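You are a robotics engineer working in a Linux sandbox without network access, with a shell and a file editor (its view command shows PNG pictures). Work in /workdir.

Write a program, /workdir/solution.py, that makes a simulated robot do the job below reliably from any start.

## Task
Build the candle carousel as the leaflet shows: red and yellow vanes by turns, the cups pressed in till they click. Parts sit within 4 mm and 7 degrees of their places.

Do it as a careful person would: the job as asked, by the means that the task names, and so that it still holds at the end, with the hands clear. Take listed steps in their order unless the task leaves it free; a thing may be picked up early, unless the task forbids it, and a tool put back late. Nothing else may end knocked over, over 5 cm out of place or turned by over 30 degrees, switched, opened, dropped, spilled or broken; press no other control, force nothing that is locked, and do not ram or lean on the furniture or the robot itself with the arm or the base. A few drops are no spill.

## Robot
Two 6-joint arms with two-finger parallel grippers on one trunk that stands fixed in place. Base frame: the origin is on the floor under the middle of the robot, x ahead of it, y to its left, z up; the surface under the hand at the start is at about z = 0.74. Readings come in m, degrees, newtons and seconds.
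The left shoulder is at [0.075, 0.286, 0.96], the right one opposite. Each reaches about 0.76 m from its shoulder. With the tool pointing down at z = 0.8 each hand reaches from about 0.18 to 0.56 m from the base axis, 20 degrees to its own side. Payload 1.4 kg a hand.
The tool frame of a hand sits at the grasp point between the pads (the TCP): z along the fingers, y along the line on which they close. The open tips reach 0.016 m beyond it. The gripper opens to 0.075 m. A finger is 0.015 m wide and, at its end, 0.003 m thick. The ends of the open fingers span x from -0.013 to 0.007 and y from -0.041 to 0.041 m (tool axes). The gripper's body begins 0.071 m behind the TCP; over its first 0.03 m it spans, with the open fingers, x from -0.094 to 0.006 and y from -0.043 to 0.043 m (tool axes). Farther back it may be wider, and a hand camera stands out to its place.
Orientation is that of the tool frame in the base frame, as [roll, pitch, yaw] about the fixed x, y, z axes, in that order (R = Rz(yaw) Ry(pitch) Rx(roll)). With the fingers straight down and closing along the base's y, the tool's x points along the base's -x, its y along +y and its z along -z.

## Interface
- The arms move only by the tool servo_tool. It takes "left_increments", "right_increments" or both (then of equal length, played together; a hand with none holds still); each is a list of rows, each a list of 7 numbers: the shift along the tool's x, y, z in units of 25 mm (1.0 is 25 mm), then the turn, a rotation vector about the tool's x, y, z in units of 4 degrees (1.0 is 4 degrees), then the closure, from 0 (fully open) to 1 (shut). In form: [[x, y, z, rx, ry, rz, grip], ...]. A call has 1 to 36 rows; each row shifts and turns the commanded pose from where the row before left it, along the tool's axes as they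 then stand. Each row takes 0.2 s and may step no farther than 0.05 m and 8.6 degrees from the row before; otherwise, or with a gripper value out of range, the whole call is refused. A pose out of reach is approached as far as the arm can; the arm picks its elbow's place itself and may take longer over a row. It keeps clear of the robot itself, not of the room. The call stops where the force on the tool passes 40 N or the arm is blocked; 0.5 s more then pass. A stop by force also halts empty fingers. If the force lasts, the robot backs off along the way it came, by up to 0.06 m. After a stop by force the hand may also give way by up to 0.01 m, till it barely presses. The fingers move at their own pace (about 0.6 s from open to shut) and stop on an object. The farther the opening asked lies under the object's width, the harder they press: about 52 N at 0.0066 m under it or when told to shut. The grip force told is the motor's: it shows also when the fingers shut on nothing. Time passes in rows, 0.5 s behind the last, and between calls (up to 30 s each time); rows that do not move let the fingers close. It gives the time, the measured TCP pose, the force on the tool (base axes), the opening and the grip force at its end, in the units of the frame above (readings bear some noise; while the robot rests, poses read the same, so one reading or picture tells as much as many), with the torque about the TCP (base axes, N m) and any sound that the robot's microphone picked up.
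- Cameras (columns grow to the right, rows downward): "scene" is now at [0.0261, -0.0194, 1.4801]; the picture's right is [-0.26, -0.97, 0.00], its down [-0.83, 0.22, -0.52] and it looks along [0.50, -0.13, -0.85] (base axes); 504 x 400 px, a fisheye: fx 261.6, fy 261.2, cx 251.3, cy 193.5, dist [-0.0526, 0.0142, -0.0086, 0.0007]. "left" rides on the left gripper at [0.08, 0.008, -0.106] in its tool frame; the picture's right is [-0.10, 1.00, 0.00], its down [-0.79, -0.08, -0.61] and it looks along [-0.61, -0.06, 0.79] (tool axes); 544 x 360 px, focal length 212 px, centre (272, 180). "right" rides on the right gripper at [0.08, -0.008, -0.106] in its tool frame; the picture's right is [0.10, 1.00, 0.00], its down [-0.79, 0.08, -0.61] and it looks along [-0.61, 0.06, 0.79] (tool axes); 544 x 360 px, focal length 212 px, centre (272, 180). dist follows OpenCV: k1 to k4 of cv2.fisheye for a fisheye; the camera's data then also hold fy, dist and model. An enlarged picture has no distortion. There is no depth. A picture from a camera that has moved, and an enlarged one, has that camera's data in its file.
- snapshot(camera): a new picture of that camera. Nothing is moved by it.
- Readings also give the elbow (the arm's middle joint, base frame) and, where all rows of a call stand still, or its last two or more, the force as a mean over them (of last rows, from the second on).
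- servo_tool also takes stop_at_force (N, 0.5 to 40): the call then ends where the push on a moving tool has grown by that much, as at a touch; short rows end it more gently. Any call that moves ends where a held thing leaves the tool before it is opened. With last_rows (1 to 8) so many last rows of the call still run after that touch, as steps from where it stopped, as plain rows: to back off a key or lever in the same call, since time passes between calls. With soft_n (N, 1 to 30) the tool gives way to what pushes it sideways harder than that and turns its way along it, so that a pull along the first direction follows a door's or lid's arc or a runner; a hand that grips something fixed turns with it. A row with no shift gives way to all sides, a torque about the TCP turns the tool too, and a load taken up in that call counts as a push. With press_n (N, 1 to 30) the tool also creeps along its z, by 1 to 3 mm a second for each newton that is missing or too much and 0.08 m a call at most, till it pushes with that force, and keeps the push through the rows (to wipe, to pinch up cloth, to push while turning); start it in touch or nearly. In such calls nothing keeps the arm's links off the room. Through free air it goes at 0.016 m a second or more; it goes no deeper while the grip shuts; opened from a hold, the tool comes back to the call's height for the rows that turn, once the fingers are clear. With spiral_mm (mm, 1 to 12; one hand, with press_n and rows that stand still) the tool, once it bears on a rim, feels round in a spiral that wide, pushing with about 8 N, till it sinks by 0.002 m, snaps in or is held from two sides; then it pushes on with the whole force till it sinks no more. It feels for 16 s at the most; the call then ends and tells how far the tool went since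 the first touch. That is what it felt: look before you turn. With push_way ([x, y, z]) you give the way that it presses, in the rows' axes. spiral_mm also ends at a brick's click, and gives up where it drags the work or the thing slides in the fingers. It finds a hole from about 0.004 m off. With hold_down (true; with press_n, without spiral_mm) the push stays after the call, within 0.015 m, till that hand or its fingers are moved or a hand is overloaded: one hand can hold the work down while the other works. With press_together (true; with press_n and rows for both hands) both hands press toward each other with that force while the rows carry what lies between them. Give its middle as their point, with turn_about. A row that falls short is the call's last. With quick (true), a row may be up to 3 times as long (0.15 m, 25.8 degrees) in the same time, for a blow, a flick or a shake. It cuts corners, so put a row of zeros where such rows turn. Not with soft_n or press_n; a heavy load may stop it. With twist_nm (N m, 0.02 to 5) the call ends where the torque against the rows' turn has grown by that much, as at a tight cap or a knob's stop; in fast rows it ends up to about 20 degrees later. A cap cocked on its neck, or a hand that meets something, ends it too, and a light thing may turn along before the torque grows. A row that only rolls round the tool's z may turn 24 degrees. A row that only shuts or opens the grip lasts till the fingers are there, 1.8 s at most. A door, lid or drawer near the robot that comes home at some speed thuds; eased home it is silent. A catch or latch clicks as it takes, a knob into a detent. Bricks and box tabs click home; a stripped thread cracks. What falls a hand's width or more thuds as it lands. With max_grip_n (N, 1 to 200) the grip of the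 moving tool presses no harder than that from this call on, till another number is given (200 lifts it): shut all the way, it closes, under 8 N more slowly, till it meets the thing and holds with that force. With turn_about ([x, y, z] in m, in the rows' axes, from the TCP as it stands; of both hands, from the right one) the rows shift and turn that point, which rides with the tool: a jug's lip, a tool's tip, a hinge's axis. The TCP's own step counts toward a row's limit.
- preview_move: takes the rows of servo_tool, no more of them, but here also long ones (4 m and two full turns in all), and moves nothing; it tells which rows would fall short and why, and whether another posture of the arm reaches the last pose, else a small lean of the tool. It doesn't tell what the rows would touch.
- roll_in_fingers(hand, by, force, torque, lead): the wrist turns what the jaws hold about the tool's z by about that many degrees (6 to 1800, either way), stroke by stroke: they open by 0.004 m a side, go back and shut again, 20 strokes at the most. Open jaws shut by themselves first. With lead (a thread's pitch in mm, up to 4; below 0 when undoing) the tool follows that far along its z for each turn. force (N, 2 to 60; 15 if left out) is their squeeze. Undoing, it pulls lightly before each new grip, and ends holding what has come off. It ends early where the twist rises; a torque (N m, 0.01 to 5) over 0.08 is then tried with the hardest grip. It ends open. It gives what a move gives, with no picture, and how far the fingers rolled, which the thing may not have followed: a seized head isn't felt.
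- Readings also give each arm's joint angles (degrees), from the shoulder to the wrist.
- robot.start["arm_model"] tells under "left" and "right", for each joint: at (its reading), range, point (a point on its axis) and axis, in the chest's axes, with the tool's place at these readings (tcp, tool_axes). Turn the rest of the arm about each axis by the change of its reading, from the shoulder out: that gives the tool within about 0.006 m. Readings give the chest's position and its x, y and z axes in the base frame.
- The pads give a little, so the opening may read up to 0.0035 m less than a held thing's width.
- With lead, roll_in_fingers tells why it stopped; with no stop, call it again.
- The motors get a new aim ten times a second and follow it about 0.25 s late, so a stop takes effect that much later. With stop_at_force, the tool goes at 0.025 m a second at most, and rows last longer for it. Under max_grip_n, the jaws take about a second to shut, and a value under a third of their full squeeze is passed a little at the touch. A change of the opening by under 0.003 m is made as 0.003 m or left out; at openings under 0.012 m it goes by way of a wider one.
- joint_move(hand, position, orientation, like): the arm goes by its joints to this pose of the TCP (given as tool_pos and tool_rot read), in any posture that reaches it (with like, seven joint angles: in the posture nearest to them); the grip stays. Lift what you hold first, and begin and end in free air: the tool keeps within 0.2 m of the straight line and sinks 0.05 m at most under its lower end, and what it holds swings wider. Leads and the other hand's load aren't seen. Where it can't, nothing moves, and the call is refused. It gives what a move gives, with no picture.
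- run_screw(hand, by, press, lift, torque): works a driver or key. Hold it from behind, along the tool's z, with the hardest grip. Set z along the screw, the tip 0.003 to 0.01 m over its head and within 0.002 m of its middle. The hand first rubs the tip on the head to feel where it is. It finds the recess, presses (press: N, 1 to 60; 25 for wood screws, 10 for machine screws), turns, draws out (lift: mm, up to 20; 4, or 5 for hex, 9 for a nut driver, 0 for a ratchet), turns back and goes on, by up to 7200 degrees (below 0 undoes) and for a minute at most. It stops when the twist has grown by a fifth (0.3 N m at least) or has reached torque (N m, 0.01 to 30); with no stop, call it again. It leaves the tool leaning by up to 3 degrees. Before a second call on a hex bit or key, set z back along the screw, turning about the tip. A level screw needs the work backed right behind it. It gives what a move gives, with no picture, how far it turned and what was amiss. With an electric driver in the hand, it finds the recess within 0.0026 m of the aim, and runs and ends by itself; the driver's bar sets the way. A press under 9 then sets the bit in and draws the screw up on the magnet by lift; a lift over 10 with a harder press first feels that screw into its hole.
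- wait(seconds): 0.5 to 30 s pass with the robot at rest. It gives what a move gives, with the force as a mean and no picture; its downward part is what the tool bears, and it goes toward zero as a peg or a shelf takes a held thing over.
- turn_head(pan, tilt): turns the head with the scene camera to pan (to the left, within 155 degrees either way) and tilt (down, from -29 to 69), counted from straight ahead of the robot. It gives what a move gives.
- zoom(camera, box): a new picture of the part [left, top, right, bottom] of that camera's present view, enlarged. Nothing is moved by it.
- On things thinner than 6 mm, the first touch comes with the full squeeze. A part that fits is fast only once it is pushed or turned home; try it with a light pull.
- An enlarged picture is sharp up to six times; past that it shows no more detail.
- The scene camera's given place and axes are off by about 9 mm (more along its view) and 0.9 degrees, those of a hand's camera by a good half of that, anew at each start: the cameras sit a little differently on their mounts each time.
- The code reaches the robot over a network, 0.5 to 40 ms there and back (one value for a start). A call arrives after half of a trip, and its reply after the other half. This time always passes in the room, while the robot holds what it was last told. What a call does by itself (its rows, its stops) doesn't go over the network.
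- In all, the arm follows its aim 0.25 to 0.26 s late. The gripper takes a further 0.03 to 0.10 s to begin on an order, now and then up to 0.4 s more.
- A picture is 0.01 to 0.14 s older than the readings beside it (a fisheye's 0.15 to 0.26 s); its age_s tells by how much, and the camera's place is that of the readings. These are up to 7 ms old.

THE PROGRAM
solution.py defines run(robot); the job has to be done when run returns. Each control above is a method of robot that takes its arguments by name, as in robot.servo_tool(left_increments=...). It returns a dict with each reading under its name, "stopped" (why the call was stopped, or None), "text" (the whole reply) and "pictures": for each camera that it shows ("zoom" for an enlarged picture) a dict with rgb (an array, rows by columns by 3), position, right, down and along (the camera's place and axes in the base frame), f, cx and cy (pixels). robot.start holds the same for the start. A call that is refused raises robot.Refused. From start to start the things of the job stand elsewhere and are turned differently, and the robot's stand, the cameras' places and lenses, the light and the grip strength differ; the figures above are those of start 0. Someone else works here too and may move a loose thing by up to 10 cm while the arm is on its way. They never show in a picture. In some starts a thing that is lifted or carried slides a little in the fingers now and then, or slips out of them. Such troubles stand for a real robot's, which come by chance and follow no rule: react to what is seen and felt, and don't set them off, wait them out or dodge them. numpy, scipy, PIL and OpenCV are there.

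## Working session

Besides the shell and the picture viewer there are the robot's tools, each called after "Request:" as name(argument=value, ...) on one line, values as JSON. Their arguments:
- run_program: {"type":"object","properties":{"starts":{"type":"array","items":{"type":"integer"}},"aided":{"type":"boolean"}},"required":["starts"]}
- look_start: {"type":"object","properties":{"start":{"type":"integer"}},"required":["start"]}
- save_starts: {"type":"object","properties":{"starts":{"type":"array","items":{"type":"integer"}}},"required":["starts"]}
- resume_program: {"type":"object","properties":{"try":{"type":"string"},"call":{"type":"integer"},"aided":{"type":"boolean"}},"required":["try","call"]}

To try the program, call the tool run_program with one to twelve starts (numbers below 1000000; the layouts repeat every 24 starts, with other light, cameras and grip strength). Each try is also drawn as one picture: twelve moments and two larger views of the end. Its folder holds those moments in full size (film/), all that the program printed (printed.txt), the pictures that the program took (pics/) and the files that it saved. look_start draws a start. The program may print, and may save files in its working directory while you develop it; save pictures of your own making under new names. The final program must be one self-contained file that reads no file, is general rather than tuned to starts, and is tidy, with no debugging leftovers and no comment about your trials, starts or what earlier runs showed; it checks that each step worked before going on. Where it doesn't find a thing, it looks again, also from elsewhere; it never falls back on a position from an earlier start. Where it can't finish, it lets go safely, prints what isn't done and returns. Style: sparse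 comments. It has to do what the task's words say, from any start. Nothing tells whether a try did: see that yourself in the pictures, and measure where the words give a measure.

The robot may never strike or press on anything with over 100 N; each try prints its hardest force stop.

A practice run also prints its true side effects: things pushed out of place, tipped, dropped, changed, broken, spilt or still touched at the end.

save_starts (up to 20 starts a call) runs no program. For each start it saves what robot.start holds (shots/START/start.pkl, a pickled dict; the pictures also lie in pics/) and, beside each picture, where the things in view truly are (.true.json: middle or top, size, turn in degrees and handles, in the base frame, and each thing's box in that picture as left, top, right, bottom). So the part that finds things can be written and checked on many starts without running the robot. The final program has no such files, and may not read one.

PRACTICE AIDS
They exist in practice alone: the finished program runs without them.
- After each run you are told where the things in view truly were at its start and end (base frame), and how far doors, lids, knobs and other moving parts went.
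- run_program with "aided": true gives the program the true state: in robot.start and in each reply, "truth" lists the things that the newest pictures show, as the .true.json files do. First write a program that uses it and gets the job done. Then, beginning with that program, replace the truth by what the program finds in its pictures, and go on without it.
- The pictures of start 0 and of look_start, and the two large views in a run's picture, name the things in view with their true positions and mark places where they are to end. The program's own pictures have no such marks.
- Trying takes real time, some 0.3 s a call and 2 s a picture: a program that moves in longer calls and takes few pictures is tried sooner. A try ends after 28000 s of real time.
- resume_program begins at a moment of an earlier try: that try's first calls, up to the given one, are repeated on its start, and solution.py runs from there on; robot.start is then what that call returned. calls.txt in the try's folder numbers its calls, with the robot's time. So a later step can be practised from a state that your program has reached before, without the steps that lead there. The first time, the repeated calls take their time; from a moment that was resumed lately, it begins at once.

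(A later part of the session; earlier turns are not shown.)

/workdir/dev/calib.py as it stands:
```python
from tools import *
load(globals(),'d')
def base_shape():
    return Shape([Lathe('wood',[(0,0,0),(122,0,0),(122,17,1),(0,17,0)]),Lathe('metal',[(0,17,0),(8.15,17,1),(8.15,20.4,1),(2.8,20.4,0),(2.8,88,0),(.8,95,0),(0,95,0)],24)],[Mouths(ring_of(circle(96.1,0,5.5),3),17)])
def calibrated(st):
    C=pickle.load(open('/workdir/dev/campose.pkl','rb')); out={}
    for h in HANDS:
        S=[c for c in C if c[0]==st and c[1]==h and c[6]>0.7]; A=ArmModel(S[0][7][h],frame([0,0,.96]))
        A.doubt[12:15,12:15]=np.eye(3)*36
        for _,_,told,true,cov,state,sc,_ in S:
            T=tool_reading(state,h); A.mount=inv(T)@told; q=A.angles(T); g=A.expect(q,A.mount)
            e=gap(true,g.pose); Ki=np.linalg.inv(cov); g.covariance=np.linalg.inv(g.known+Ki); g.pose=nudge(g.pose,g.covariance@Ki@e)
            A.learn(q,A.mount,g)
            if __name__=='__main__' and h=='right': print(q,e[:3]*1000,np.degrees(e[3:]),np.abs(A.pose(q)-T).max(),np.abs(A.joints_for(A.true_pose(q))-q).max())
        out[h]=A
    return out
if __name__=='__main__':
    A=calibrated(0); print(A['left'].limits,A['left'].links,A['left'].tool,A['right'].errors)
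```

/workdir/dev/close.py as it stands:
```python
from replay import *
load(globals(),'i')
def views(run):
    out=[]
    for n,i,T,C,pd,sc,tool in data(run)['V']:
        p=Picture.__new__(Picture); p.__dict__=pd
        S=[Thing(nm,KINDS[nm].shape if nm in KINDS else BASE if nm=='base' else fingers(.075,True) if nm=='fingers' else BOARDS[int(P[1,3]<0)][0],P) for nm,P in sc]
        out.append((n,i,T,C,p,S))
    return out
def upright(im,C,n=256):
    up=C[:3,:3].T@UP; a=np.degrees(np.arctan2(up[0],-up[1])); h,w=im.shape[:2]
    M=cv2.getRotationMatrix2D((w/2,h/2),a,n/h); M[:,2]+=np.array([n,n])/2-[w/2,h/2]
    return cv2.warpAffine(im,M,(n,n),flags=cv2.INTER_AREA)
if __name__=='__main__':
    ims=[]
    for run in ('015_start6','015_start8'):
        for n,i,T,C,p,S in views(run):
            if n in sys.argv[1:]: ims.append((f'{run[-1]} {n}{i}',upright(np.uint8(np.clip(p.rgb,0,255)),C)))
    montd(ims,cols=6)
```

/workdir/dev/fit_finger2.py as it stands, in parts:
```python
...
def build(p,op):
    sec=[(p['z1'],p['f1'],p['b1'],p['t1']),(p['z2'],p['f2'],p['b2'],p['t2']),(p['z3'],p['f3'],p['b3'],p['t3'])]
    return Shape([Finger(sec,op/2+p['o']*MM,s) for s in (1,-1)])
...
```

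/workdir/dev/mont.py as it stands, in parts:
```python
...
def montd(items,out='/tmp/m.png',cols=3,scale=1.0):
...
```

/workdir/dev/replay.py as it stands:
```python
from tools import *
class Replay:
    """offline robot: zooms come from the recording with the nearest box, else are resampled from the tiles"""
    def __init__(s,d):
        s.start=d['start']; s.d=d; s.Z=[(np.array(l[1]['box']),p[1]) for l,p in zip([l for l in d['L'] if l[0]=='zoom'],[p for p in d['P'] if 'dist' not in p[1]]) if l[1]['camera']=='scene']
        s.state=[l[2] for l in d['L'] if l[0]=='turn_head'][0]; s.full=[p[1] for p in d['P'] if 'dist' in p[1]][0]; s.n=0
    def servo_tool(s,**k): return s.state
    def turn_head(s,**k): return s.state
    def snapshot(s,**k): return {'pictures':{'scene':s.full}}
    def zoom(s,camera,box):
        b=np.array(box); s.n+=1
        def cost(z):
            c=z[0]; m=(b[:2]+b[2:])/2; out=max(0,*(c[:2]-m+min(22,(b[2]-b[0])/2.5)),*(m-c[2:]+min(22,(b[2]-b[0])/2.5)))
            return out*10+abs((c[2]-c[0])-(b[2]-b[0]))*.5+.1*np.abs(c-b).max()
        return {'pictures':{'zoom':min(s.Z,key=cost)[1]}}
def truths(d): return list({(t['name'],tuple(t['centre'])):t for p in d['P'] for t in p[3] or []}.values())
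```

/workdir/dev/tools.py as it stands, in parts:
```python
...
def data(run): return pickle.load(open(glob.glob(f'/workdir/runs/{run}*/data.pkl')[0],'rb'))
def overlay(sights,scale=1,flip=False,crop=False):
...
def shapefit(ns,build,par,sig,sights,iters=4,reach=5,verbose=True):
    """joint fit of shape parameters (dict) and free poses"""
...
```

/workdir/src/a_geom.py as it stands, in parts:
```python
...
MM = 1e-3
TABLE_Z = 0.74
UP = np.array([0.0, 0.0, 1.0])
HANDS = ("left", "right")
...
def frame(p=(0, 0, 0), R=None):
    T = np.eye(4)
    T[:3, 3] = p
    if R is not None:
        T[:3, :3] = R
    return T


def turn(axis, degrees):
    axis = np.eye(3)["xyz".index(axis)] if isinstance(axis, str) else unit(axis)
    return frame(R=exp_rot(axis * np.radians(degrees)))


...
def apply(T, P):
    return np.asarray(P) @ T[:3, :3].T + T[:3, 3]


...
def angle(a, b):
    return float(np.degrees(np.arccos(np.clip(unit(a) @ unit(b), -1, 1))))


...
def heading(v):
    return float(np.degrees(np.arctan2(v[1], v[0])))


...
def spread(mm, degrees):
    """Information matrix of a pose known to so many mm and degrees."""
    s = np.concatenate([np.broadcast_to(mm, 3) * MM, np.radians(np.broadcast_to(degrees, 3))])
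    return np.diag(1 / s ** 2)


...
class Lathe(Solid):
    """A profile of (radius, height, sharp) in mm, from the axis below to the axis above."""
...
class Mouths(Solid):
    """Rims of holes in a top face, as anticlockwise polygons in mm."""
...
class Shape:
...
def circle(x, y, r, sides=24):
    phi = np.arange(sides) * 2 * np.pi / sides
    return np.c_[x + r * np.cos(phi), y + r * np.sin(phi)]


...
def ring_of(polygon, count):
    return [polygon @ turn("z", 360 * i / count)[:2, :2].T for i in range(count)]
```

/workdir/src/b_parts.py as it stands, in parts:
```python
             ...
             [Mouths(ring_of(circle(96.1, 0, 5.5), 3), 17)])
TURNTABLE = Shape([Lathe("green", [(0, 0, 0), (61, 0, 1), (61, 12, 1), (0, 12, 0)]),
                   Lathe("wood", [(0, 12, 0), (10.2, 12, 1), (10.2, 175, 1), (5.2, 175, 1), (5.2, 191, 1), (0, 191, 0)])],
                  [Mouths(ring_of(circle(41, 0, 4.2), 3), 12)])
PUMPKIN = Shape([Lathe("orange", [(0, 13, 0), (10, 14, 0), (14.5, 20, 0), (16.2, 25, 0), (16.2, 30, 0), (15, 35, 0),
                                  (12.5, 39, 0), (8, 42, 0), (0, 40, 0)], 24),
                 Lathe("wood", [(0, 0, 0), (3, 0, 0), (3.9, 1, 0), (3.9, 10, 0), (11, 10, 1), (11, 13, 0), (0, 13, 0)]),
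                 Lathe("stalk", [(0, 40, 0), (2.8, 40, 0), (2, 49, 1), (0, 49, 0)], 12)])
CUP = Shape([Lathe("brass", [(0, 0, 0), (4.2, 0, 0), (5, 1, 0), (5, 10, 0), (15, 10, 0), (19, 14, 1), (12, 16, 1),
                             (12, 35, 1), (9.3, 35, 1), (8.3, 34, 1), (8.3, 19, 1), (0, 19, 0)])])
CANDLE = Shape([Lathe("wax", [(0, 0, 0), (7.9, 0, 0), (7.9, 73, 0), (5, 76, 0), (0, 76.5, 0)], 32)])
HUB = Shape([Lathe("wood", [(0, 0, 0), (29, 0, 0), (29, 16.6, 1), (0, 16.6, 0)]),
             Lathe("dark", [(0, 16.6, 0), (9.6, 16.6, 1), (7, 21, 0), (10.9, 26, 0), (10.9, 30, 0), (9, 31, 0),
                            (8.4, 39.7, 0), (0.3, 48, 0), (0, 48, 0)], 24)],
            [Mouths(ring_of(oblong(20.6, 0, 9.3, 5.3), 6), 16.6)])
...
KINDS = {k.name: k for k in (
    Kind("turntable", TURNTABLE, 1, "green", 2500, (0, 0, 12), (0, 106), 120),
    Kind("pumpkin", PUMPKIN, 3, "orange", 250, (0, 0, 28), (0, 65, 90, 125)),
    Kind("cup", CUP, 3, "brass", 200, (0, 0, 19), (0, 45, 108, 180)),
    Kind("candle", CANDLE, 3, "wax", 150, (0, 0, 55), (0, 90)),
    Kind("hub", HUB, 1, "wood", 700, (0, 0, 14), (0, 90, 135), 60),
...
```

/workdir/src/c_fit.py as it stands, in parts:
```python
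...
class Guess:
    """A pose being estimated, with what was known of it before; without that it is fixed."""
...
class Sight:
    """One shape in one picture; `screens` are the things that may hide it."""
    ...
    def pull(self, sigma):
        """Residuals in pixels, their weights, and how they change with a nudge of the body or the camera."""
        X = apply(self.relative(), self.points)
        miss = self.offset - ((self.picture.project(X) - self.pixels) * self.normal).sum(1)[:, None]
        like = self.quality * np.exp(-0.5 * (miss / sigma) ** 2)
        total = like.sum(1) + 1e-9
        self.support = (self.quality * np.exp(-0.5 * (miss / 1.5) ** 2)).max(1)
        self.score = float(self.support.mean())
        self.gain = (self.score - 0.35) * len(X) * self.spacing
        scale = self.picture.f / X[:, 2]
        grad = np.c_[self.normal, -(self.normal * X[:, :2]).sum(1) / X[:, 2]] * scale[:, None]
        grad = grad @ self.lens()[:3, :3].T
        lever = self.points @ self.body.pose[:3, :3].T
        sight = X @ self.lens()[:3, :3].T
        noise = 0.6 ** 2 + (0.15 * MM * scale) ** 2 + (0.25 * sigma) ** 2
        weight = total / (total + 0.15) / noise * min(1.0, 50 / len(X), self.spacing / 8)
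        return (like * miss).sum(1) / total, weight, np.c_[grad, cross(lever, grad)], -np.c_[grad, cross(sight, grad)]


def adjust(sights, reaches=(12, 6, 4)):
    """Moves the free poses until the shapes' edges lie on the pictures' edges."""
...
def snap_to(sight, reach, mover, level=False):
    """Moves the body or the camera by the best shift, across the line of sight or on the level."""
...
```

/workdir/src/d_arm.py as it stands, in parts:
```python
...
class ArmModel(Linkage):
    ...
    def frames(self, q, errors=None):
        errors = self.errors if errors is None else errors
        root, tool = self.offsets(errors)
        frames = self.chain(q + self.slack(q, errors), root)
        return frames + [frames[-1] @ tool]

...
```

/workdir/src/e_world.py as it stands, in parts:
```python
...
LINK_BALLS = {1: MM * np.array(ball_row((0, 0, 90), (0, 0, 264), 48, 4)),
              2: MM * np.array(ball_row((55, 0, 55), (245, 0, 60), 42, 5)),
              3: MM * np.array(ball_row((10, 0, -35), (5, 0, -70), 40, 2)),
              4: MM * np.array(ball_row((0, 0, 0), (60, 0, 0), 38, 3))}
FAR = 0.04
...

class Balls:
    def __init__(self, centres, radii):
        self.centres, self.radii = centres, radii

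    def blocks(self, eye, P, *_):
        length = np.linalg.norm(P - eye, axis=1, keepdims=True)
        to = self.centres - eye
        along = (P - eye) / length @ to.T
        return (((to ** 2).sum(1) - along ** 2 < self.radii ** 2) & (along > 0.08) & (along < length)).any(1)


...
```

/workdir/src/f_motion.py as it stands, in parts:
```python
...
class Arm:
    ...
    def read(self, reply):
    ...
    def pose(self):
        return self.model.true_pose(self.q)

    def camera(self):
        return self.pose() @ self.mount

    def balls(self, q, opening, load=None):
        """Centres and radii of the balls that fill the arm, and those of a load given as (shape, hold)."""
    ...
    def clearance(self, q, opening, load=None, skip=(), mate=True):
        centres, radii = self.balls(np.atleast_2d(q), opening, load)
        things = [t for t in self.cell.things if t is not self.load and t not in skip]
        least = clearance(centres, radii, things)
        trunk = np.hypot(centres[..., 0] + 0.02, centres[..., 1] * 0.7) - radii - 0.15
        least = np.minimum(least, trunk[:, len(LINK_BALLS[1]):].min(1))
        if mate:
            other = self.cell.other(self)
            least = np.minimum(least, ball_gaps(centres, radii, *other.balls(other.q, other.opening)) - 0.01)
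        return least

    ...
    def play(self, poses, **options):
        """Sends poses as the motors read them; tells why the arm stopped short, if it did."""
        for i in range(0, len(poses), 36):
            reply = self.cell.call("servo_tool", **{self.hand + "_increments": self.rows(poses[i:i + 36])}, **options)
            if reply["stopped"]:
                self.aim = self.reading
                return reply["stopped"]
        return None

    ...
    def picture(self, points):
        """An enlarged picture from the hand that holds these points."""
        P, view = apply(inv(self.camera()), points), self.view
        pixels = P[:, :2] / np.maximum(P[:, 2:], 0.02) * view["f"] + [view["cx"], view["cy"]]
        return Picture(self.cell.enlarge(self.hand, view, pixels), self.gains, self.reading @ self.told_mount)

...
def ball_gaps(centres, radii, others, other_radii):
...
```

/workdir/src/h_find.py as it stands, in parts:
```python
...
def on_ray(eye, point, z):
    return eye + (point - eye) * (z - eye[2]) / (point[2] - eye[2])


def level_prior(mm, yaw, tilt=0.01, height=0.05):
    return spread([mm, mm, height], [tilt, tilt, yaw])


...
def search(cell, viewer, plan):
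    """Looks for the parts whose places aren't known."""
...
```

```bash
cd /workdir/dev && cat > a_.py <<'E'
from close import *
import re, collections
d=data('016'); st=d['start']
class C: reply=st
A={h:Arm(C,h) for h in HANDS}
for a in A.values(): a.model.errors[:]=0
def first(t):
    m=re.search(r'\(row (\d+): ([^;]*)',t); return (int(m[1])-1,m[2]) if m else (None,'ok')
print(collections.Counter(first(x[2])[1] for x in d['D']),collections.Counter((x[0],first(x[3])[1]) for x in d['H']))
o=[]
for h,Q,t in d['D']:
    i,why=first(t)
    if i is not None: o.append((h,Q[i],why))
for h,q,why in o[:45]:
    a=A[h]; F=a.model.frames(q); print(h[0],q.round(),why[-8:],'tcp',F[-1][:3,3],'cam',(F[-1]@a.mount)[:3,3],'wrist',F[4][:3,3])
L,R=A['left'],A['right']
for op in (.075,.01):
  g=[]
  for o_,ql,Q,t in d['H']:
    if o_!=op: continue
    i,why=first(t); gaps=ball_gaps(*R.balls(Q,op),*L.balls(ql,op))*1000
    g.append('%s%.0f'%('' if i is None else '!%.0f/'%gaps[i-1],gaps.min() if i is None else gaps[i]))
  print(op,' '.join(g))
E
python3 a_.py
```

```text
Counter({'ok': 410, "the arm would meet the robot's body": 30}) Counter({(0.01, 'ok'): 56, (0.075, 'ok'): 49, (0.075, 'the arm would meet the other arm'): 11, (0.01, 'the arm would meet the other arm'): 4})
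l [ 49.  -6.  62. -75.   4.  59.] t's body tcp [0.23 0.46 0.81] cam [0.24 0.36 0.89] wrist [0.19 0.45 0.98]
l [-64. -14.  78. -84.  63.  -9.] t's body tcp [0.25 0.25 0.87] cam [0.13 0.3  0.91] wrist [0.12 0.17 0.95]
l [-30. -25.  52. -27.  49.   2.] t's body tcp [0.22 0.35 0.96] cam [0.11 0.33 1.03] wrist [0.19 0.22 1.07]
l [ -63.   27.   68. -126.   53.  -51.] t's body tcp [0.3  0.16 0.81] cam [0.22 0.23 0.88] wrist [0.16 0.1  0.88]
l [ -42.   19.   62. -120.  -59.  -84.] t's body tcp [ 0.22 -0.01  0.83] cam [0.32 0.08 0.81] wrist [0.25 0.13 0.92]
l [-60.  18.  45. -53.  78.  45.] t's body tcp [0.3  0.2  0.89] cam [0.17 0.19 0.87] wrist [0.19 0.08 0.95]
l [-60. -25.  66. -51.  71.  53.] t's body tcp [0.25 0.26 0.92] cam [0.12 0.24 0.89] wrist [0.13 0.18 1.01]
l [-15.  -9.  57. -52.  63.  20.] t's body tcp [0.25 0.39 0.91] cam [0.15 0.31 0.94] wrist [0.25 0.25 1.  ]
l [  2.   4.  65. -64. -44.  97.] t's body tcp [0.24 0.16 0.85] cam [0.25 0.18 0.98] wrist [0.24 0.31 0.94]
l [  2.   9.  60. -78.  53.  32.] t's body tcp [0.26 0.42 0.82] cam [0.19 0.32 0.84] wrist [0.28 0.31 0.94]
l [-61.  28.  30. -45.  33.  56.] t's body tcp [0.24 0.11 0.8 ] cam [0.12 0.09 0.86] wrist [0.21 0.03 0.95]
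r [ -4.  -7.  56. -50.  74.  12.] t's body tcp [ 0.22 -0.15  0.95] cam [ 0.14 -0.26  0.95] wrist [ 0.25 -0.31  1.  ]
r [ 46.  15.  46. -75. -23. -75.] t's body tcp [ 0.29 -0.09  0.79] cam [ 0.18 -0.05  0.85] wrist [ 0.25 -0.1   0.96]
r [ 18. -25.  57. -20. -39.  95.] t's body tcp [ 0.22 -0.39  0.95] cam [ 0.25 -0.38  1.08] wrist [ 0.19 -0.26  1.05]
r [ 18. -31.  46. -27. -57. -18.] t's body tcp [ 0.23 -0.39  1.  ] cam [ 0.12 -0.32  1.03] wrist [ 0.21 -0.25  1.11]
r [-20.   8.  75. -83.  33. -70.] t's body tcp [ 0.23 -0.23  0.8 ] cam [ 0.2  -0.21  0.92] wrist [ 0.2  -0.35  0.91]
r [ 68.  22.  40. -78. -63. -78.] t's body tcp [ 0.3  -0.04  0.84] cam [ 0.18 -0.01  0.81] wrist [ 0.18 -0.02  0.95]
r [-28. -12.  56. -38.  65.  42.] t's body tcp [ 0.24 -0.24  0.92] cam [ 0.14 -0.32  0.92] wrist [ 0.21 -0.38  1.02]
r [  56.    2.   59. -110.  -35.  -56.] t's body tcp [ 0.32 -0.04  0.87] cam [ 0.19 -0.03  0.87] wrist [ 0.21 -0.09  0.99]
r [ 17.  -1.  57. -56. -38.  -7.] t's body tcp [ 0.24 -0.35  0.85] cam [ 0.14 -0.31  0.93] wrist [ 0.25 -0.24  0.98]
r [-47. -22.  73. -47.  50. -31.] t's body tcp [ 0.21 -0.26  0.89] cam [ 0.13 -0.25  0.99] wrist [ 0.14 -0.38  0.98]
r [ 58.  -7.  65. -81. -69. -28.] t's body tcp [ 0.29 -0.21  0.89] cam [ 0.16 -0.21  0.87] wrist [ 0.17 -0.13  0.98]
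r [-52.  12.  51. -36.  33. -69.] t's body tcp [ 0.25 -0.33  0.86] cam [ 0.26 -0.35  0.99] wrist [ 0.19 -0.46  0.96]
r [  43.   28.   63. -136.   43. -105.] t's body tcp [0.2  0.03 0.84] cam [ 0.15 -0.04  0.94] wrist [ 0.25 -0.13  0.9 ]
r [ 66.  -6.  57. -52. -78. -68.] t's body tcp [ 0.28 -0.2   0.92] cam [ 0.15 -0.18  0.88] wrist [ 0.14 -0.12  1.  ]
r [-31.  -2.  65. -93.  32.   6.] t's body tcp [ 0.31 -0.36  0.82] cam [ 0.18 -0.36  0.85] wrist [ 0.24 -0.41  0.97]
r [ 24.  10.  55. -50. -59. -11.] t's body tcp [ 0.24 -0.37  0.87] cam [ 0.14 -0.31  0.94] wrist [ 0.25 -0.22  0.95]
r [ 47. -10.  60. -45. -59. -81.] t's body tcp [ 0.25 -0.27  0.87] cam [ 0.14 -0.2   0.86] wrist [ 0.18 -0.18  1.  ]
r [-22. -19.  69. -53.  41.  78.] t's body tcp [ 0.22 -0.28  0.83] cam [ 0.16 -0.4   0.86] wrist [ 0.19 -0.35  0.99]
r [  2. -23.  49. -36. -52. -15.] t's body tcp [ 0.22 -0.42  0.96] cam [ 0.13 -0.33  1.  ] wrist [ 0.24 -0.29  1.08]
0.075 -12 -16 !-9/-6 -21 -23 !-31/-30 -10 -5 !-16/-20 2 -9 -7 -24 !-40/-37 -12 -19 -22 -8 -15 !-14/-9 -12 -16 -2 -17 -19 -10 !-22/-20 -12 !-32/-32 -16 -17 -24 -13 -3 !-10/-9 -28 -31 !-22/-20 -3 -19 -22 -14 -9 -3 -9 3 -18 -18 -22 -8 -27 -13 -17 -34 -17 !-14/-12 -20 -14 -20 !-38/-35
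0.01 -25 !-9/-12 -20 -21 -23 -9 -21 -9 -3 -9 -8 -4 -6 -13 -10 -10 -5 -6 -10 -6 -9 -5 -20 -11 -8 -15 -27 -7 -12 -7 -8 -21 -6 -13 -6 -9 -25 -11 -21 !-32/-36 -22 -14 -6 -20 !-20/-19 -21 -20 -4 -25 !-22/-25 -7 -20 -5 -6 -16 -9 -15 -26 -8 -24
```

```bash
cd /workdir/dev && cat > a_.py <<'E'
from close import *
import re
from scipy.optimize import minimize
d=data('016'); st=d['start']
class C: reply=st
A={h:Arm(C,h) for h in HANDS}
for a in A.values(): a.model.errors[:]=0
bad=[];good=[]
n0=len(LINK_BALLS[1])+3
for h,Q,t in d['D']:
    m=re.search(r'\(row (\d+): ([^;]*)',t); i=int(m[1])-1 if m else None
    P,r=A[h].balls(Q[-1] if i is None else Q[i],.075); P=P[n0:]*[1,A[h].side,1]; r=r[n0:]
    (good if i is None else bad).append(P)
bad,good=np.array(bad),np.array(good)
def dist(P,p,each=False):
    x0,z0,rc,xc,zc,ru=p
    plate=np.hypot(np.maximum(P[...,0]-x0,0),np.maximum(P[...,2]-z0,0))+np.minimum(np.maximum(P[...,0]-x0,P[...,2]-z0),0)
    rad=np.hypot(P[...,0]-xc,P[...,1]-.3)
    col=rad-np.where(P[...,2]<zc,rc,ru)
    D=np.array([(plate-r).min(-1),(col-r).min(-1)])
    return D if each else D.min(0)
def loss(p): 
    b,g=dist(bad,p)*1000,dist(good,p)*1000
    return np.log1p(np.maximum(b,0)).sum()*3+np.log1p(np.maximum(-g,0)).sum()+.02*np.abs(b).sum()
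best=min((minimize(loss,np.array([.17,.82,.07,.06,.95,.05])+np.random.normal(size=6)*.02,method='Nelder-Mead',options=dict(maxfev=500)) for _ in range(10)),key=lambda r:r.fun)
p=best.x; print(p*1000,best.fun); print((dist(bad,p,True)*1000).round()); print(np.sort(dist(good,p)*1000)[:30].round())
E
python3 a_.py
```

```text
[ 164.91  855.76   87.7    28.91 1034.07   33.03] 25.519118051290743
[[ -7.   9.  74. -10.  -3.  -5.  12.  67.  -0.  -6.  -5.  79. -11.  87. 127.  -7. -18.  49.  -7.  50.  -4.  -5.   5.  -2.  -4. -13.  44. -11.  -9.  89.]
 [ 93. -15. -11.  66.  90.  61.  -4.  -1.  57.  42. 122.  -0. 152.   9. -31.  41. 170.  -6. 121.  -3.  -3.  37.  51.  95.  59.  46.  -1.  44.  33. -16.]]
[-6. -5. -5. -4. -2. -1.  0.  1.  1.  1.  1.  2.  2.  2.  3.  4.  4.  4.  4.  5.  6.  6.  7.  8.  8.  8.  8.  8.  9. 10.]
```

View /workdir/runs/016_start0/film.png

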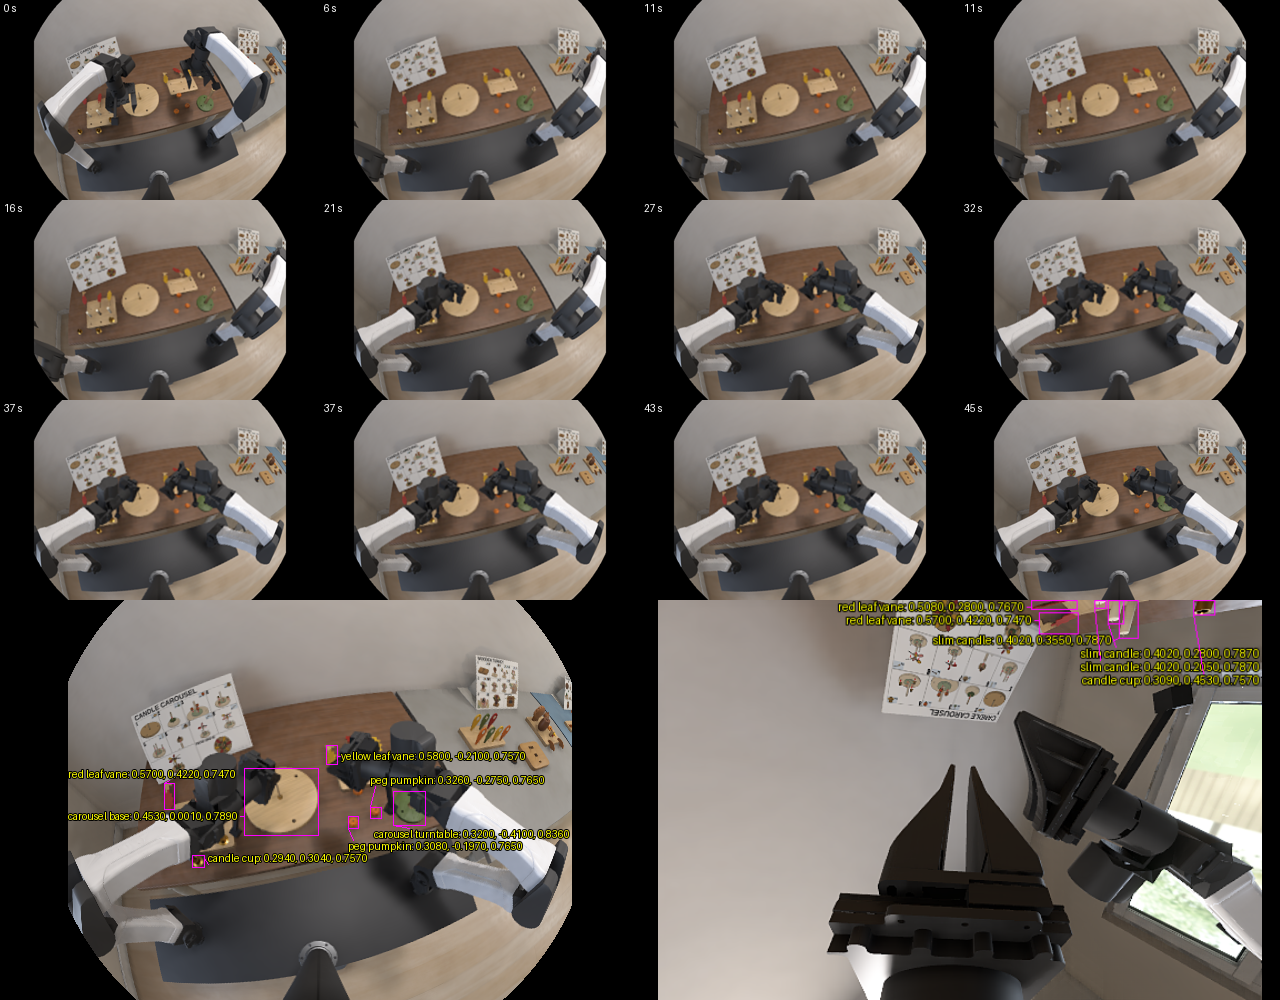

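```bash
cd /workdir && python3 - <<'E'
s=open('src/f_motion.py').read()
s=s.replace('''        trunk = np.hypot(centres[..., 0] + 0.02, centres[..., 1] * 0.7) - radii - 0.15
        least = np.minimum(least, trunk[:, len(LINK_BALLS[1]):].min(1))
''','''        own = len(LINK_BALLS[1]) + 3
        body = (body_distance(centres[:, own:] - self.model.errors[6:9] * MM) - radii[own:]).min(1)
        least = np.minimum(least, np.where(body < 0, body, FAR))
''')
s=s.replace('''            if reply["stopped"]:
                self.aim = self.reading
                return reply["stopped"]
''','''            if reply["stopped"] or "out of reach" in reply["text"]:
                self.aim = self.reading
                return reply["stopped"] or "out of reach"
''')
open('src/f_motion.py','w').write(s)
s=open('src/e_world.py').read()
s=s.replace('''class Balls:''','''def body_distance(P):
    """How far the points are from the robot's plate, the arms' columns and the head's pole."""
    x, y, z = P[..., 0], np.abs(P[..., 1]), P[..., 2]
    plate = np.hypot(np.maximum(x - 0.168, 0), np.maximum(z - 0.865, 0))
    column = np.hypot(x - 0.03, y - 0.3) - np.where(z < 1.04, 0.092, 0.06)
    return np.minimum(np.minimum(plate, column), np.hypot(x, y) - 0.07)


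class Balls:''')
open('src/e_world.py','w').write(s)
E
cd dev; cat > fit_close.py <<'E'
from close import *
def fit(name,build,par,sig,skip=(),tilts={},reaches=(14,10,6,5),show=12):
    SS=[]
    for run in ('015_start6','015_start8'):
        B={}
        for k,(n,i,T,C,p,S) in enumerate([v for v in views(run) if v[0]==name]):
            if (run[-1],i) in skip or (run[-1],i,k) in skip: continue
            if i not in B:
                if (run[-1],i) in tilts: g=Guess(T,spread(8,15))
                else:
                    c=apply(T,KINDS[name].spot); z=T[2,3] if angle(T[:3,2],UP)<10 else TABLE_Z
                    if angle(T[:3,2],UP)>10: c=on_ray(np.array([.03,0,1.48]),c,z+KINDS[name].spot[2])
                    g=Guess(frame([*c[:2],z])@turn('z',heading(T[:,0])),level_prior(8,20,.3,.5))
                B[i]=(g,[])
            s=Sight(p,Guess(C,spread(.8,.1)),build(par),B[i][0],S,300); s.name=f'{run[-1]},{i},{k}'; B[i][1].append(s)
        for g,ss in B.values():
            for s in ss[::-1]: snap_to(s,80,g)
            for s in ss: snap_to(s,40,s.camera)
            adjust(ss,(14,8,6)); SS+=ss
    print(np.array([s.score for s in SS]))
    SS=[s for s in SS if s.score>.25]
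    for r in reaches: par=shapefit(globals(),build,par,sig,SS,reach=r,verbose=r==reaches[-1])
    print({s.name[:3]:(round(angle(s.body.pose[:3,2],UP),1),round(s.body.pose[2,3]*1000-740,1)) for s in SS})
    return [(s.name,upright(overlay([s]),s.camera.pose)) for s in SS[:show]]
ims=[]
def pumpkin(p):
    return Shape([Lathe("orange",[(0,14,0),(p['r0'],14,0),(p['r1'],17,0),(p['r2'],21,0),(p['r3'],25,0),(p['r4'],29,0),(p['r5'],33,0),(p['r6'],37,0),(10.5,p['z7'],0),(7,p['z8'],0),(0,38,0)],24),
       Lathe("wood",[(0,0,0),(p['rc'],0,0),(p['rp'],1.2,0),(p['rp'],p['zc'],0),(p['rk'],p['zc'],1),(p['rk'],p['zk'],1),(0,p['zk'],0)]),
       Lathe("stalk",[(0,38,0),(p['s0'],39,0),(p['s1'],45,0),(0,47,0)],12)])
ims+=fit('pumpkin',pumpkin,dict(r0=10,r1=13.3,r2=15.4,r3=16.2,r4=16.2,r5=15.4,r6=13.6,z7=39.8,z8=40.6,rc=3,rp=3.8,zc=10,rk=10.5,zk=14,s0=2.6,s1=1.8),{'*':1},tilts={('6',0)},show=6)
def cup(p):
    return Shape([Lathe("brass",[(0,0,0),(p['rc'],0,0),(p['rp'],1.2,0),(p['rp'],p['z0'],0),(p['r0'],p['z0'],0),(p['r1'],p['z1'],0),(p['r2'],p['z2'],1),(p['R'],p['z3'],1),(p['R'],p['H'],1),(p['rm'],p['H'],1),(p['rb'],p['H']-1,1),(p['rb'],p['zf'],1),(0,p['zf'],0)])])
ims+=fit('cup',cup,dict(rc=4,rp=5,z0=10,r0=14,r1=18,z1=12,r2=19,z2=14,z3=16,R=12,H=35,rm=9.3,rb=8.3,zf=19),{'*':1},tilts={('8',0)},skip={('8',2)},show=6)
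def candle(p): return Shape([Lathe("wax",[(0,0,0),(p['r'],0,0),(p['r'],p['z0'],0),(p['r1'],p['z1'],0),(0,p['z1']+.3,0)],32)])
ims+=fit('candle',candle,dict(r=7.9,z0=73,r1=6.5,z1=75),{'*':1},show=3)
def tt(p): return Shape([Lathe("green",[(0,0,0),(p['R'],0,1),(p['R'],p['h'],1),(0,p['h'],0)]),
   Lathe("wood",[(0,12,0),(p['r0'],12,1),(p['r1'],p['z1'],0),(p['r2'],p['z2'],0),(p['r3'],p['z3'],0),(p['r3'],p['zs'],1),(p['rp'],p['zs'],1),(p['rp'],p['zt']-2,0),(p['rt'],p['zt'],1),(0,p['zt'],0)])],[Mouths(ring_of(circle(p['x'],0,p['rh']),3),p['h'])])
ims+=fit('turntable',tt,dict(R=61,h=12,r0=10,r1=9.5,z1=158,r2=8,z2=164,r3=10.2,z3=170,zs=176,rp=5.5,zt=191,rt=4,x=41,rh=4.2),{'*':2},skip={('6',0),('8',0,1),('8',0,2)},show=4)
montd(ims,cols=6)
E
python3 fit_close.py
```

```text
[0.35 0.33 0.38 0.21 0.39 0.44 0.3  0.31 0.3  0.22 0.36 0.32 0.46 0.33 0.42 0.25 0.43 0.38]
score 0.44 r0=8.87(0.14) r1=12.64(0.04) r2=15.06(0.03) r3=16.31(0.03) r4=16.32(0.03) r5=15.67(0.03) r6=13.54(0.04) z7=39.68(0.04) z8=40.24(0.04) rc=3.64(0.06) rp=3.97(0.02) zc=11.53(0.04) rk=11.01(0.03) zk=15.58(0.04) s0=2.94(0.02) s1=1.31(0.04)
{'6,0': (72.6, np.float64(6.1)), '6,1': (0.2, np.float64(-0.1)), '6,2': (0.5, np.float64(-0.0)), '8,0': (0.1, np.float64(-0.7)), '8,1': (1.9, np.float64(8.5)), '8,2': (1.1, np.float64(-0.1))}
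[0.62 0.82 0.8  0.62 0.83 0.63 0.59 0.74 0.74 0.78 0.57 0.74 0.45 0.78 0.76]
score 0.70 rc=4.46(0.13) rp=4.96(0.06) z0=10.98(0.11) r0=16.71(0.09) r1=18.25(0.32) z1=12.89(0.33) r2=18.92(0.02) z2=13.53(0.10) z3=15.55(0.10) R=11.93(0.02) H=34.50(0.10) rm=9.24(0.02) rb=8.34(0.02) zf=18.51(0.12)
{'6,0': (0.3, np.float64(-0.3)), '6,1': (0.5, np.float64(-0.4)), '6,2': (0.1, np.float64(14.6)), '8,0': (41.9, np.float64(1.8)), '8,1': (0.6, np.float64(-0.5))}
[0.59 0.6  0.57 0.38 0.66 0.48]
score 0.57 r=8.01(0.02) z0=71.46(0.49) r1=7.55(0.10) z1=72.68(0.48)
{'6,0': (0.4, np.float64(5.6)), '8,0': (0.5, np.float64(6.2))}
[0.57 0.3  0.35 0.31]
score 0.66 R=60.99(0.32) h=12.93(1.06) r0=10.66(0.11) r1=9.98(0.03) z1=159.74(0.57) r2=8.55(0.06) z2=164.49(0.53) r3=11.05(0.04) z3=170.69(0.53) zs=175.68(0.51) rp=6.01(0.03) zt=191.72(0.52) rt=4.85(0.05) x=41.07(0.23) rh=4.73(0.07)
{'8,0': (0.9, np.float64(0.3))}
```

View /tmp/m.png

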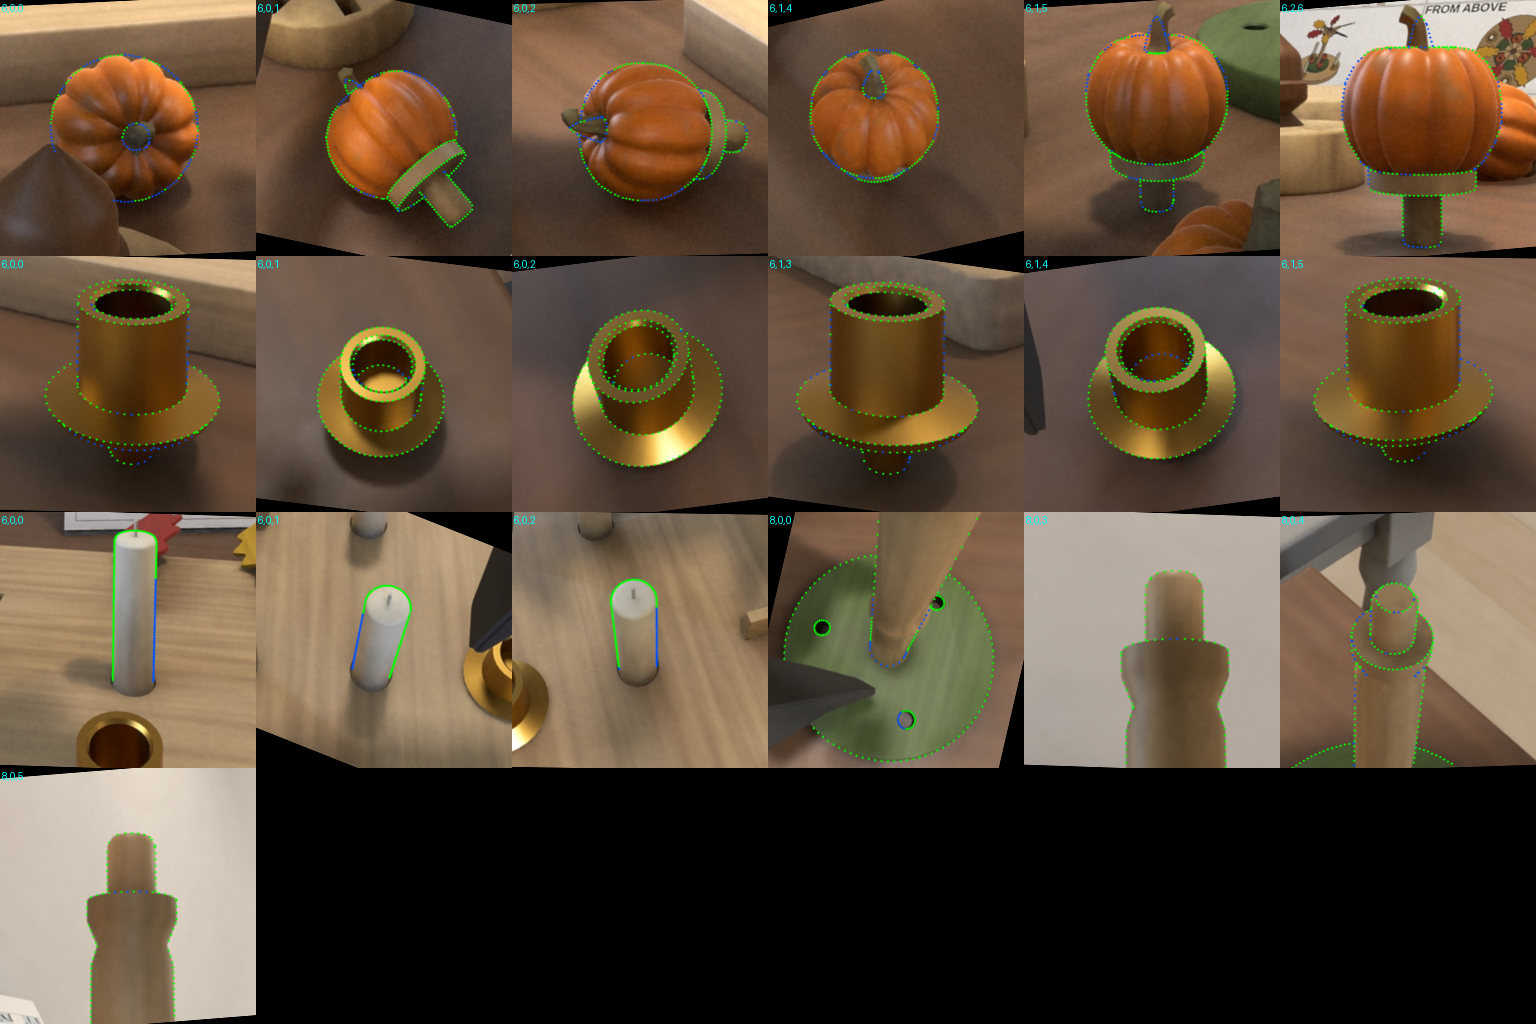

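```bash
cd /workdir && python3 - <<'E'
s=open('src/b_parts.py').read()
a=s.index('TURNTABLE = '); b=s.index('HUB = ')
s=s[:a]+'''TURNTABLE = Shape([Lathe("green", [(0, 0, 0), (61, 0, 1), (61, 12, 1), (0, 12, 0)]),
                   Lathe("wood", [(0, 12, 0), (10.6, 12, 1), (10, 159.3, 0), (8.5, 164, 0), (11, 170.3, 0), (11, 175.2, 1),
                                  (6, 175.2, 1), (6, 189.3, 0), (4.8, 191.2, 1), (0, 191.2, 0)])],
                  [Mouths(ring_of(circle(41, 0, 4.7), 3), 12)])
PUMPKIN = Shape([Lathe("orange", [(0, 15, 0), (10, 15, 0), (12.9, 17, 0), (15.2, 21, 0), (16.3, 25, 0), (16.3, 29, 0),
                                  (15.6, 33, 0), (13.4, 37, 0), (10.5, 39.4, 0), (7, 40, 0), (0, 38, 0)], 24),
                 Lathe("wood", [(0, 0, 0), (3.2, 0, 0), (4, 1, 0), (4, 11.2, 0), (11, 11.2, 1), (11, 15.2, 1), (0, 15.2, 0)]),
                 Lathe("stalk", [(0, 38, 0), (2.9, 39, 0), (1.7, 45, 0), (0, 48, 0)], 12)])
CUP = Shape([Lathe("brass", [(0, 0, 0), (4.2, 0, 0), (5, 1.2, 0), (5, 11, 0), (16.7, 11, 0), (19, 13.6, 1), (12, 15.6, 1),
                             (12, 34.6, 1), (9.3, 34.6, 1), (8.35, 33.6, 1), (8.35, 18.6, 1), (0, 18.6, 0)])])
CANDLE = Shape([Lathe("wax", [(0, 0, 0), (7.2, 0, 0), (8, 1, 0), (8, 72.5, 0), (7.2, 73.7, 1), (0, 74, 0)], 32),
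                Lathe("wick", [(0, 74, 0), (0.6, 74, 0), (0.6, 82, 0), (0, 82, 0)], 6)])
'''+s[b:]
open('src/b_parts.py','w').write(s)
s=open('src/c_fit.py').read()
s=s.replace('''        like = self.quality * np.exp(-0.5 * (miss / sigma) ** 2)
        total = like.sum(1) + 1e-9
        self.support = (self.quality * np.exp(-0.5 * (miss / 1.5) ** 2)).max(1)
''','''        scale = self.picture.f / X[:, 2]
        rough = 0.25 * MM * scale[:, None]
        like = self.quality * np.exp(-0.5 * miss ** 2 / (sigma ** 2 + rough ** 2))
        total = like.sum(1) + 1e-9
        self.support = (self.quality * np.exp(-0.5 * miss ** 2 / (1.4 ** 2 + rough ** 2))).max(1)
''').replace('''        self.gain = (self.score - 0.35) * len(X) * self.spacing
        scale = self.picture.f / X[:, 2]
''','''        self.gain = (self.score - 0.35) * len(X) * self.spacing
''')
open('src/c_fit.py','w').write(s)
E
cd dev; sed -n 1,46p fit_vane.py | head -50; cat > a_.py <<'E'
from close import *
ims=[]
for n,i,T,C,p,S in views('015_start6')+views('015_start8'):
    if 'vane' in n: ims.append((f'{n}{i}',upright(np.uint8(np.clip(p.rgb,0,255)),C,300)))
for run in ('013_start2','013_start3','013_start8'):
    d=data(run); ims.append((run,cv2.resize([p[1] for p in d['P']][4]['rgb'],(300,300),interpolation=cv2.INTER_AREA)))
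montd(ims,cols=6,scale=.9)
E
python3 a_.py
```

```text
from calib import *
import calib
globals().update({k:v for k,v in calib.__dict__.items() if not k.startswith('__')})
A=calibrated(0); d=data('008_start0'); D=d['D']
x0,c=pickle.load(open('/tmp/leaf.pkl','rb'))
XS=np.array([0,1.2,3,5.5,10,14.5,17.5,21,23.5,26,29,33,36.5,40,43,45.5,48,52,56,60,65,68,71,74.5,78])
xl=c[:,0].min(); print(xl,c[:,0].max())
par=dict(lx=28,lz=13,tw=-24,rise=0,lt=2.5,st=4.8,b=-4.5,pw=4.3,pl=12,top=16,top2=16,ex=38,ez=10,kx=19,ch=1,tip=86)
for i,x in enumerate(XS):
    m=np.abs(c[:,0]-xl-max(x,.5))<.4; par[f'y{i}']=(c[m,1].max()-c[m,1].min())/2
def build(p):
    half=[(x,p[f'y{i}']) for i,x in enumerate(XS)]+[(82,1.1)]
    leaf=[(x,-y) for x,y in half]+[(p['tip'],0)]+half[::-1]
    stem=[(-p['pw']+p['ch'],-p['pl']),(p['pw']-p['ch'],-p['pl']),(p['pw'],-p['pl']+p['ch']),(p['pw'],0),(p['kx'],0),(p['ex'],p['ez']),(p['ex'],p['top2']),(-p['pw'],p['top']),(-p['pw'],-p['pl']+p['ch'])]
    return Shape([Plate('wood',stem,p['st'],turn('x',90)),Plate('leaf',leaf,p['lt'],shift(p['lx']*MM,0,p['lz']*MM)@turn('y',-p['rise'])@turn('x',p['tw']),sharp=False)])
def cam(i):
    n,h,c,state,_=D[i]; pic=Picture(c); T=tool_reading(state,h); q=A[h].angles(T); g=A[h].expect(q,inv(T)@pic.told)
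    g.known=np.linalg.inv(np.linalg.inv(g.known)+np.linalg.inv(spread(.7,.2))); return pic,g
sh=build(par)
board=Shape([Plate('wood',oblong(0,0,400,400),20)])
body=Guess(frame([.455,.205,.759])@turn('y',2),spread([2,1,2],[2,2,1])); bg=Guess(frame([.45,.2,.7495]))
S=[Sight(*cam(i),sh,body,[(board,bg)],400) for i in (29,31,33,35)]
for s in S: snap_to(s,20,s.camera)
adjust(S,(12,8,5))
def best_pose(views,centre,yaw,tilt):
    best=None
    for roll in (tilt,-tilt):
      for dy in (-12,0,12):
        for pitch in (-8,0,8):
            R=turn('z',yaw+dy)@turn('y',pitch)@turn('x',roll); b=Guess(frame(centre)@R@shift(-.0545,0,-.009),spread([15,15,3],15))
            SS=[Sight(p,Guess(g.prior,g.known),sh,b,(),300) for p,g in views]; snap_to(SS[0],40,b); adjust(SS,(16,10,6,4))
            sc=np.mean([s.score for s in SS])
            if best is None or sc>best[0]: best=(sc,SS)
    print(best[0]); return best[1]
S+=best_pose([cam(19),cam(21)],[.623,-.311,.747],23,42)
for st in (0,1,5,9):
    DD,T=data(f'006_start{st}'); T=[t for t in T if 'vane' in t['name']]
    for n,cc in DD:
        if 'vane' not in n or 'tilt 3 ' in n: continue
        t=[t for t in T if n==f"{t['name']} tilt {t['tilt']} yaw {t['yaw']:.0f}"][0]; pic=Picture(cc)
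        SS=best_pose([(pic,Guess(pic.told,spread(8,.6)))],t['centre'],t['yaw'],t['tilt'])
        if SS[0].score>.6: S+=SS
for r in (6,5,4,4): par=shapefit(globals(),build,par,{'*':1.5,'b':0,'tw':4,'rise':2,'kx':4,'ez':4},S,reach=r,verbose=r==4,iters=3)
montd([(i,overlay([s],scale=1 if i<6 else 2,crop=True)) for i,s in enumerate(S)],cols=4,scale=.8)
pickle.dump(par,open('vane_par.pkl','wb'))
for s in S: print(Rotation.from_matrix(s.body.pose[:3,:3]).as_euler('xyz',degrees=True),s.body.pose[:3,3]*1000,s.score)
```

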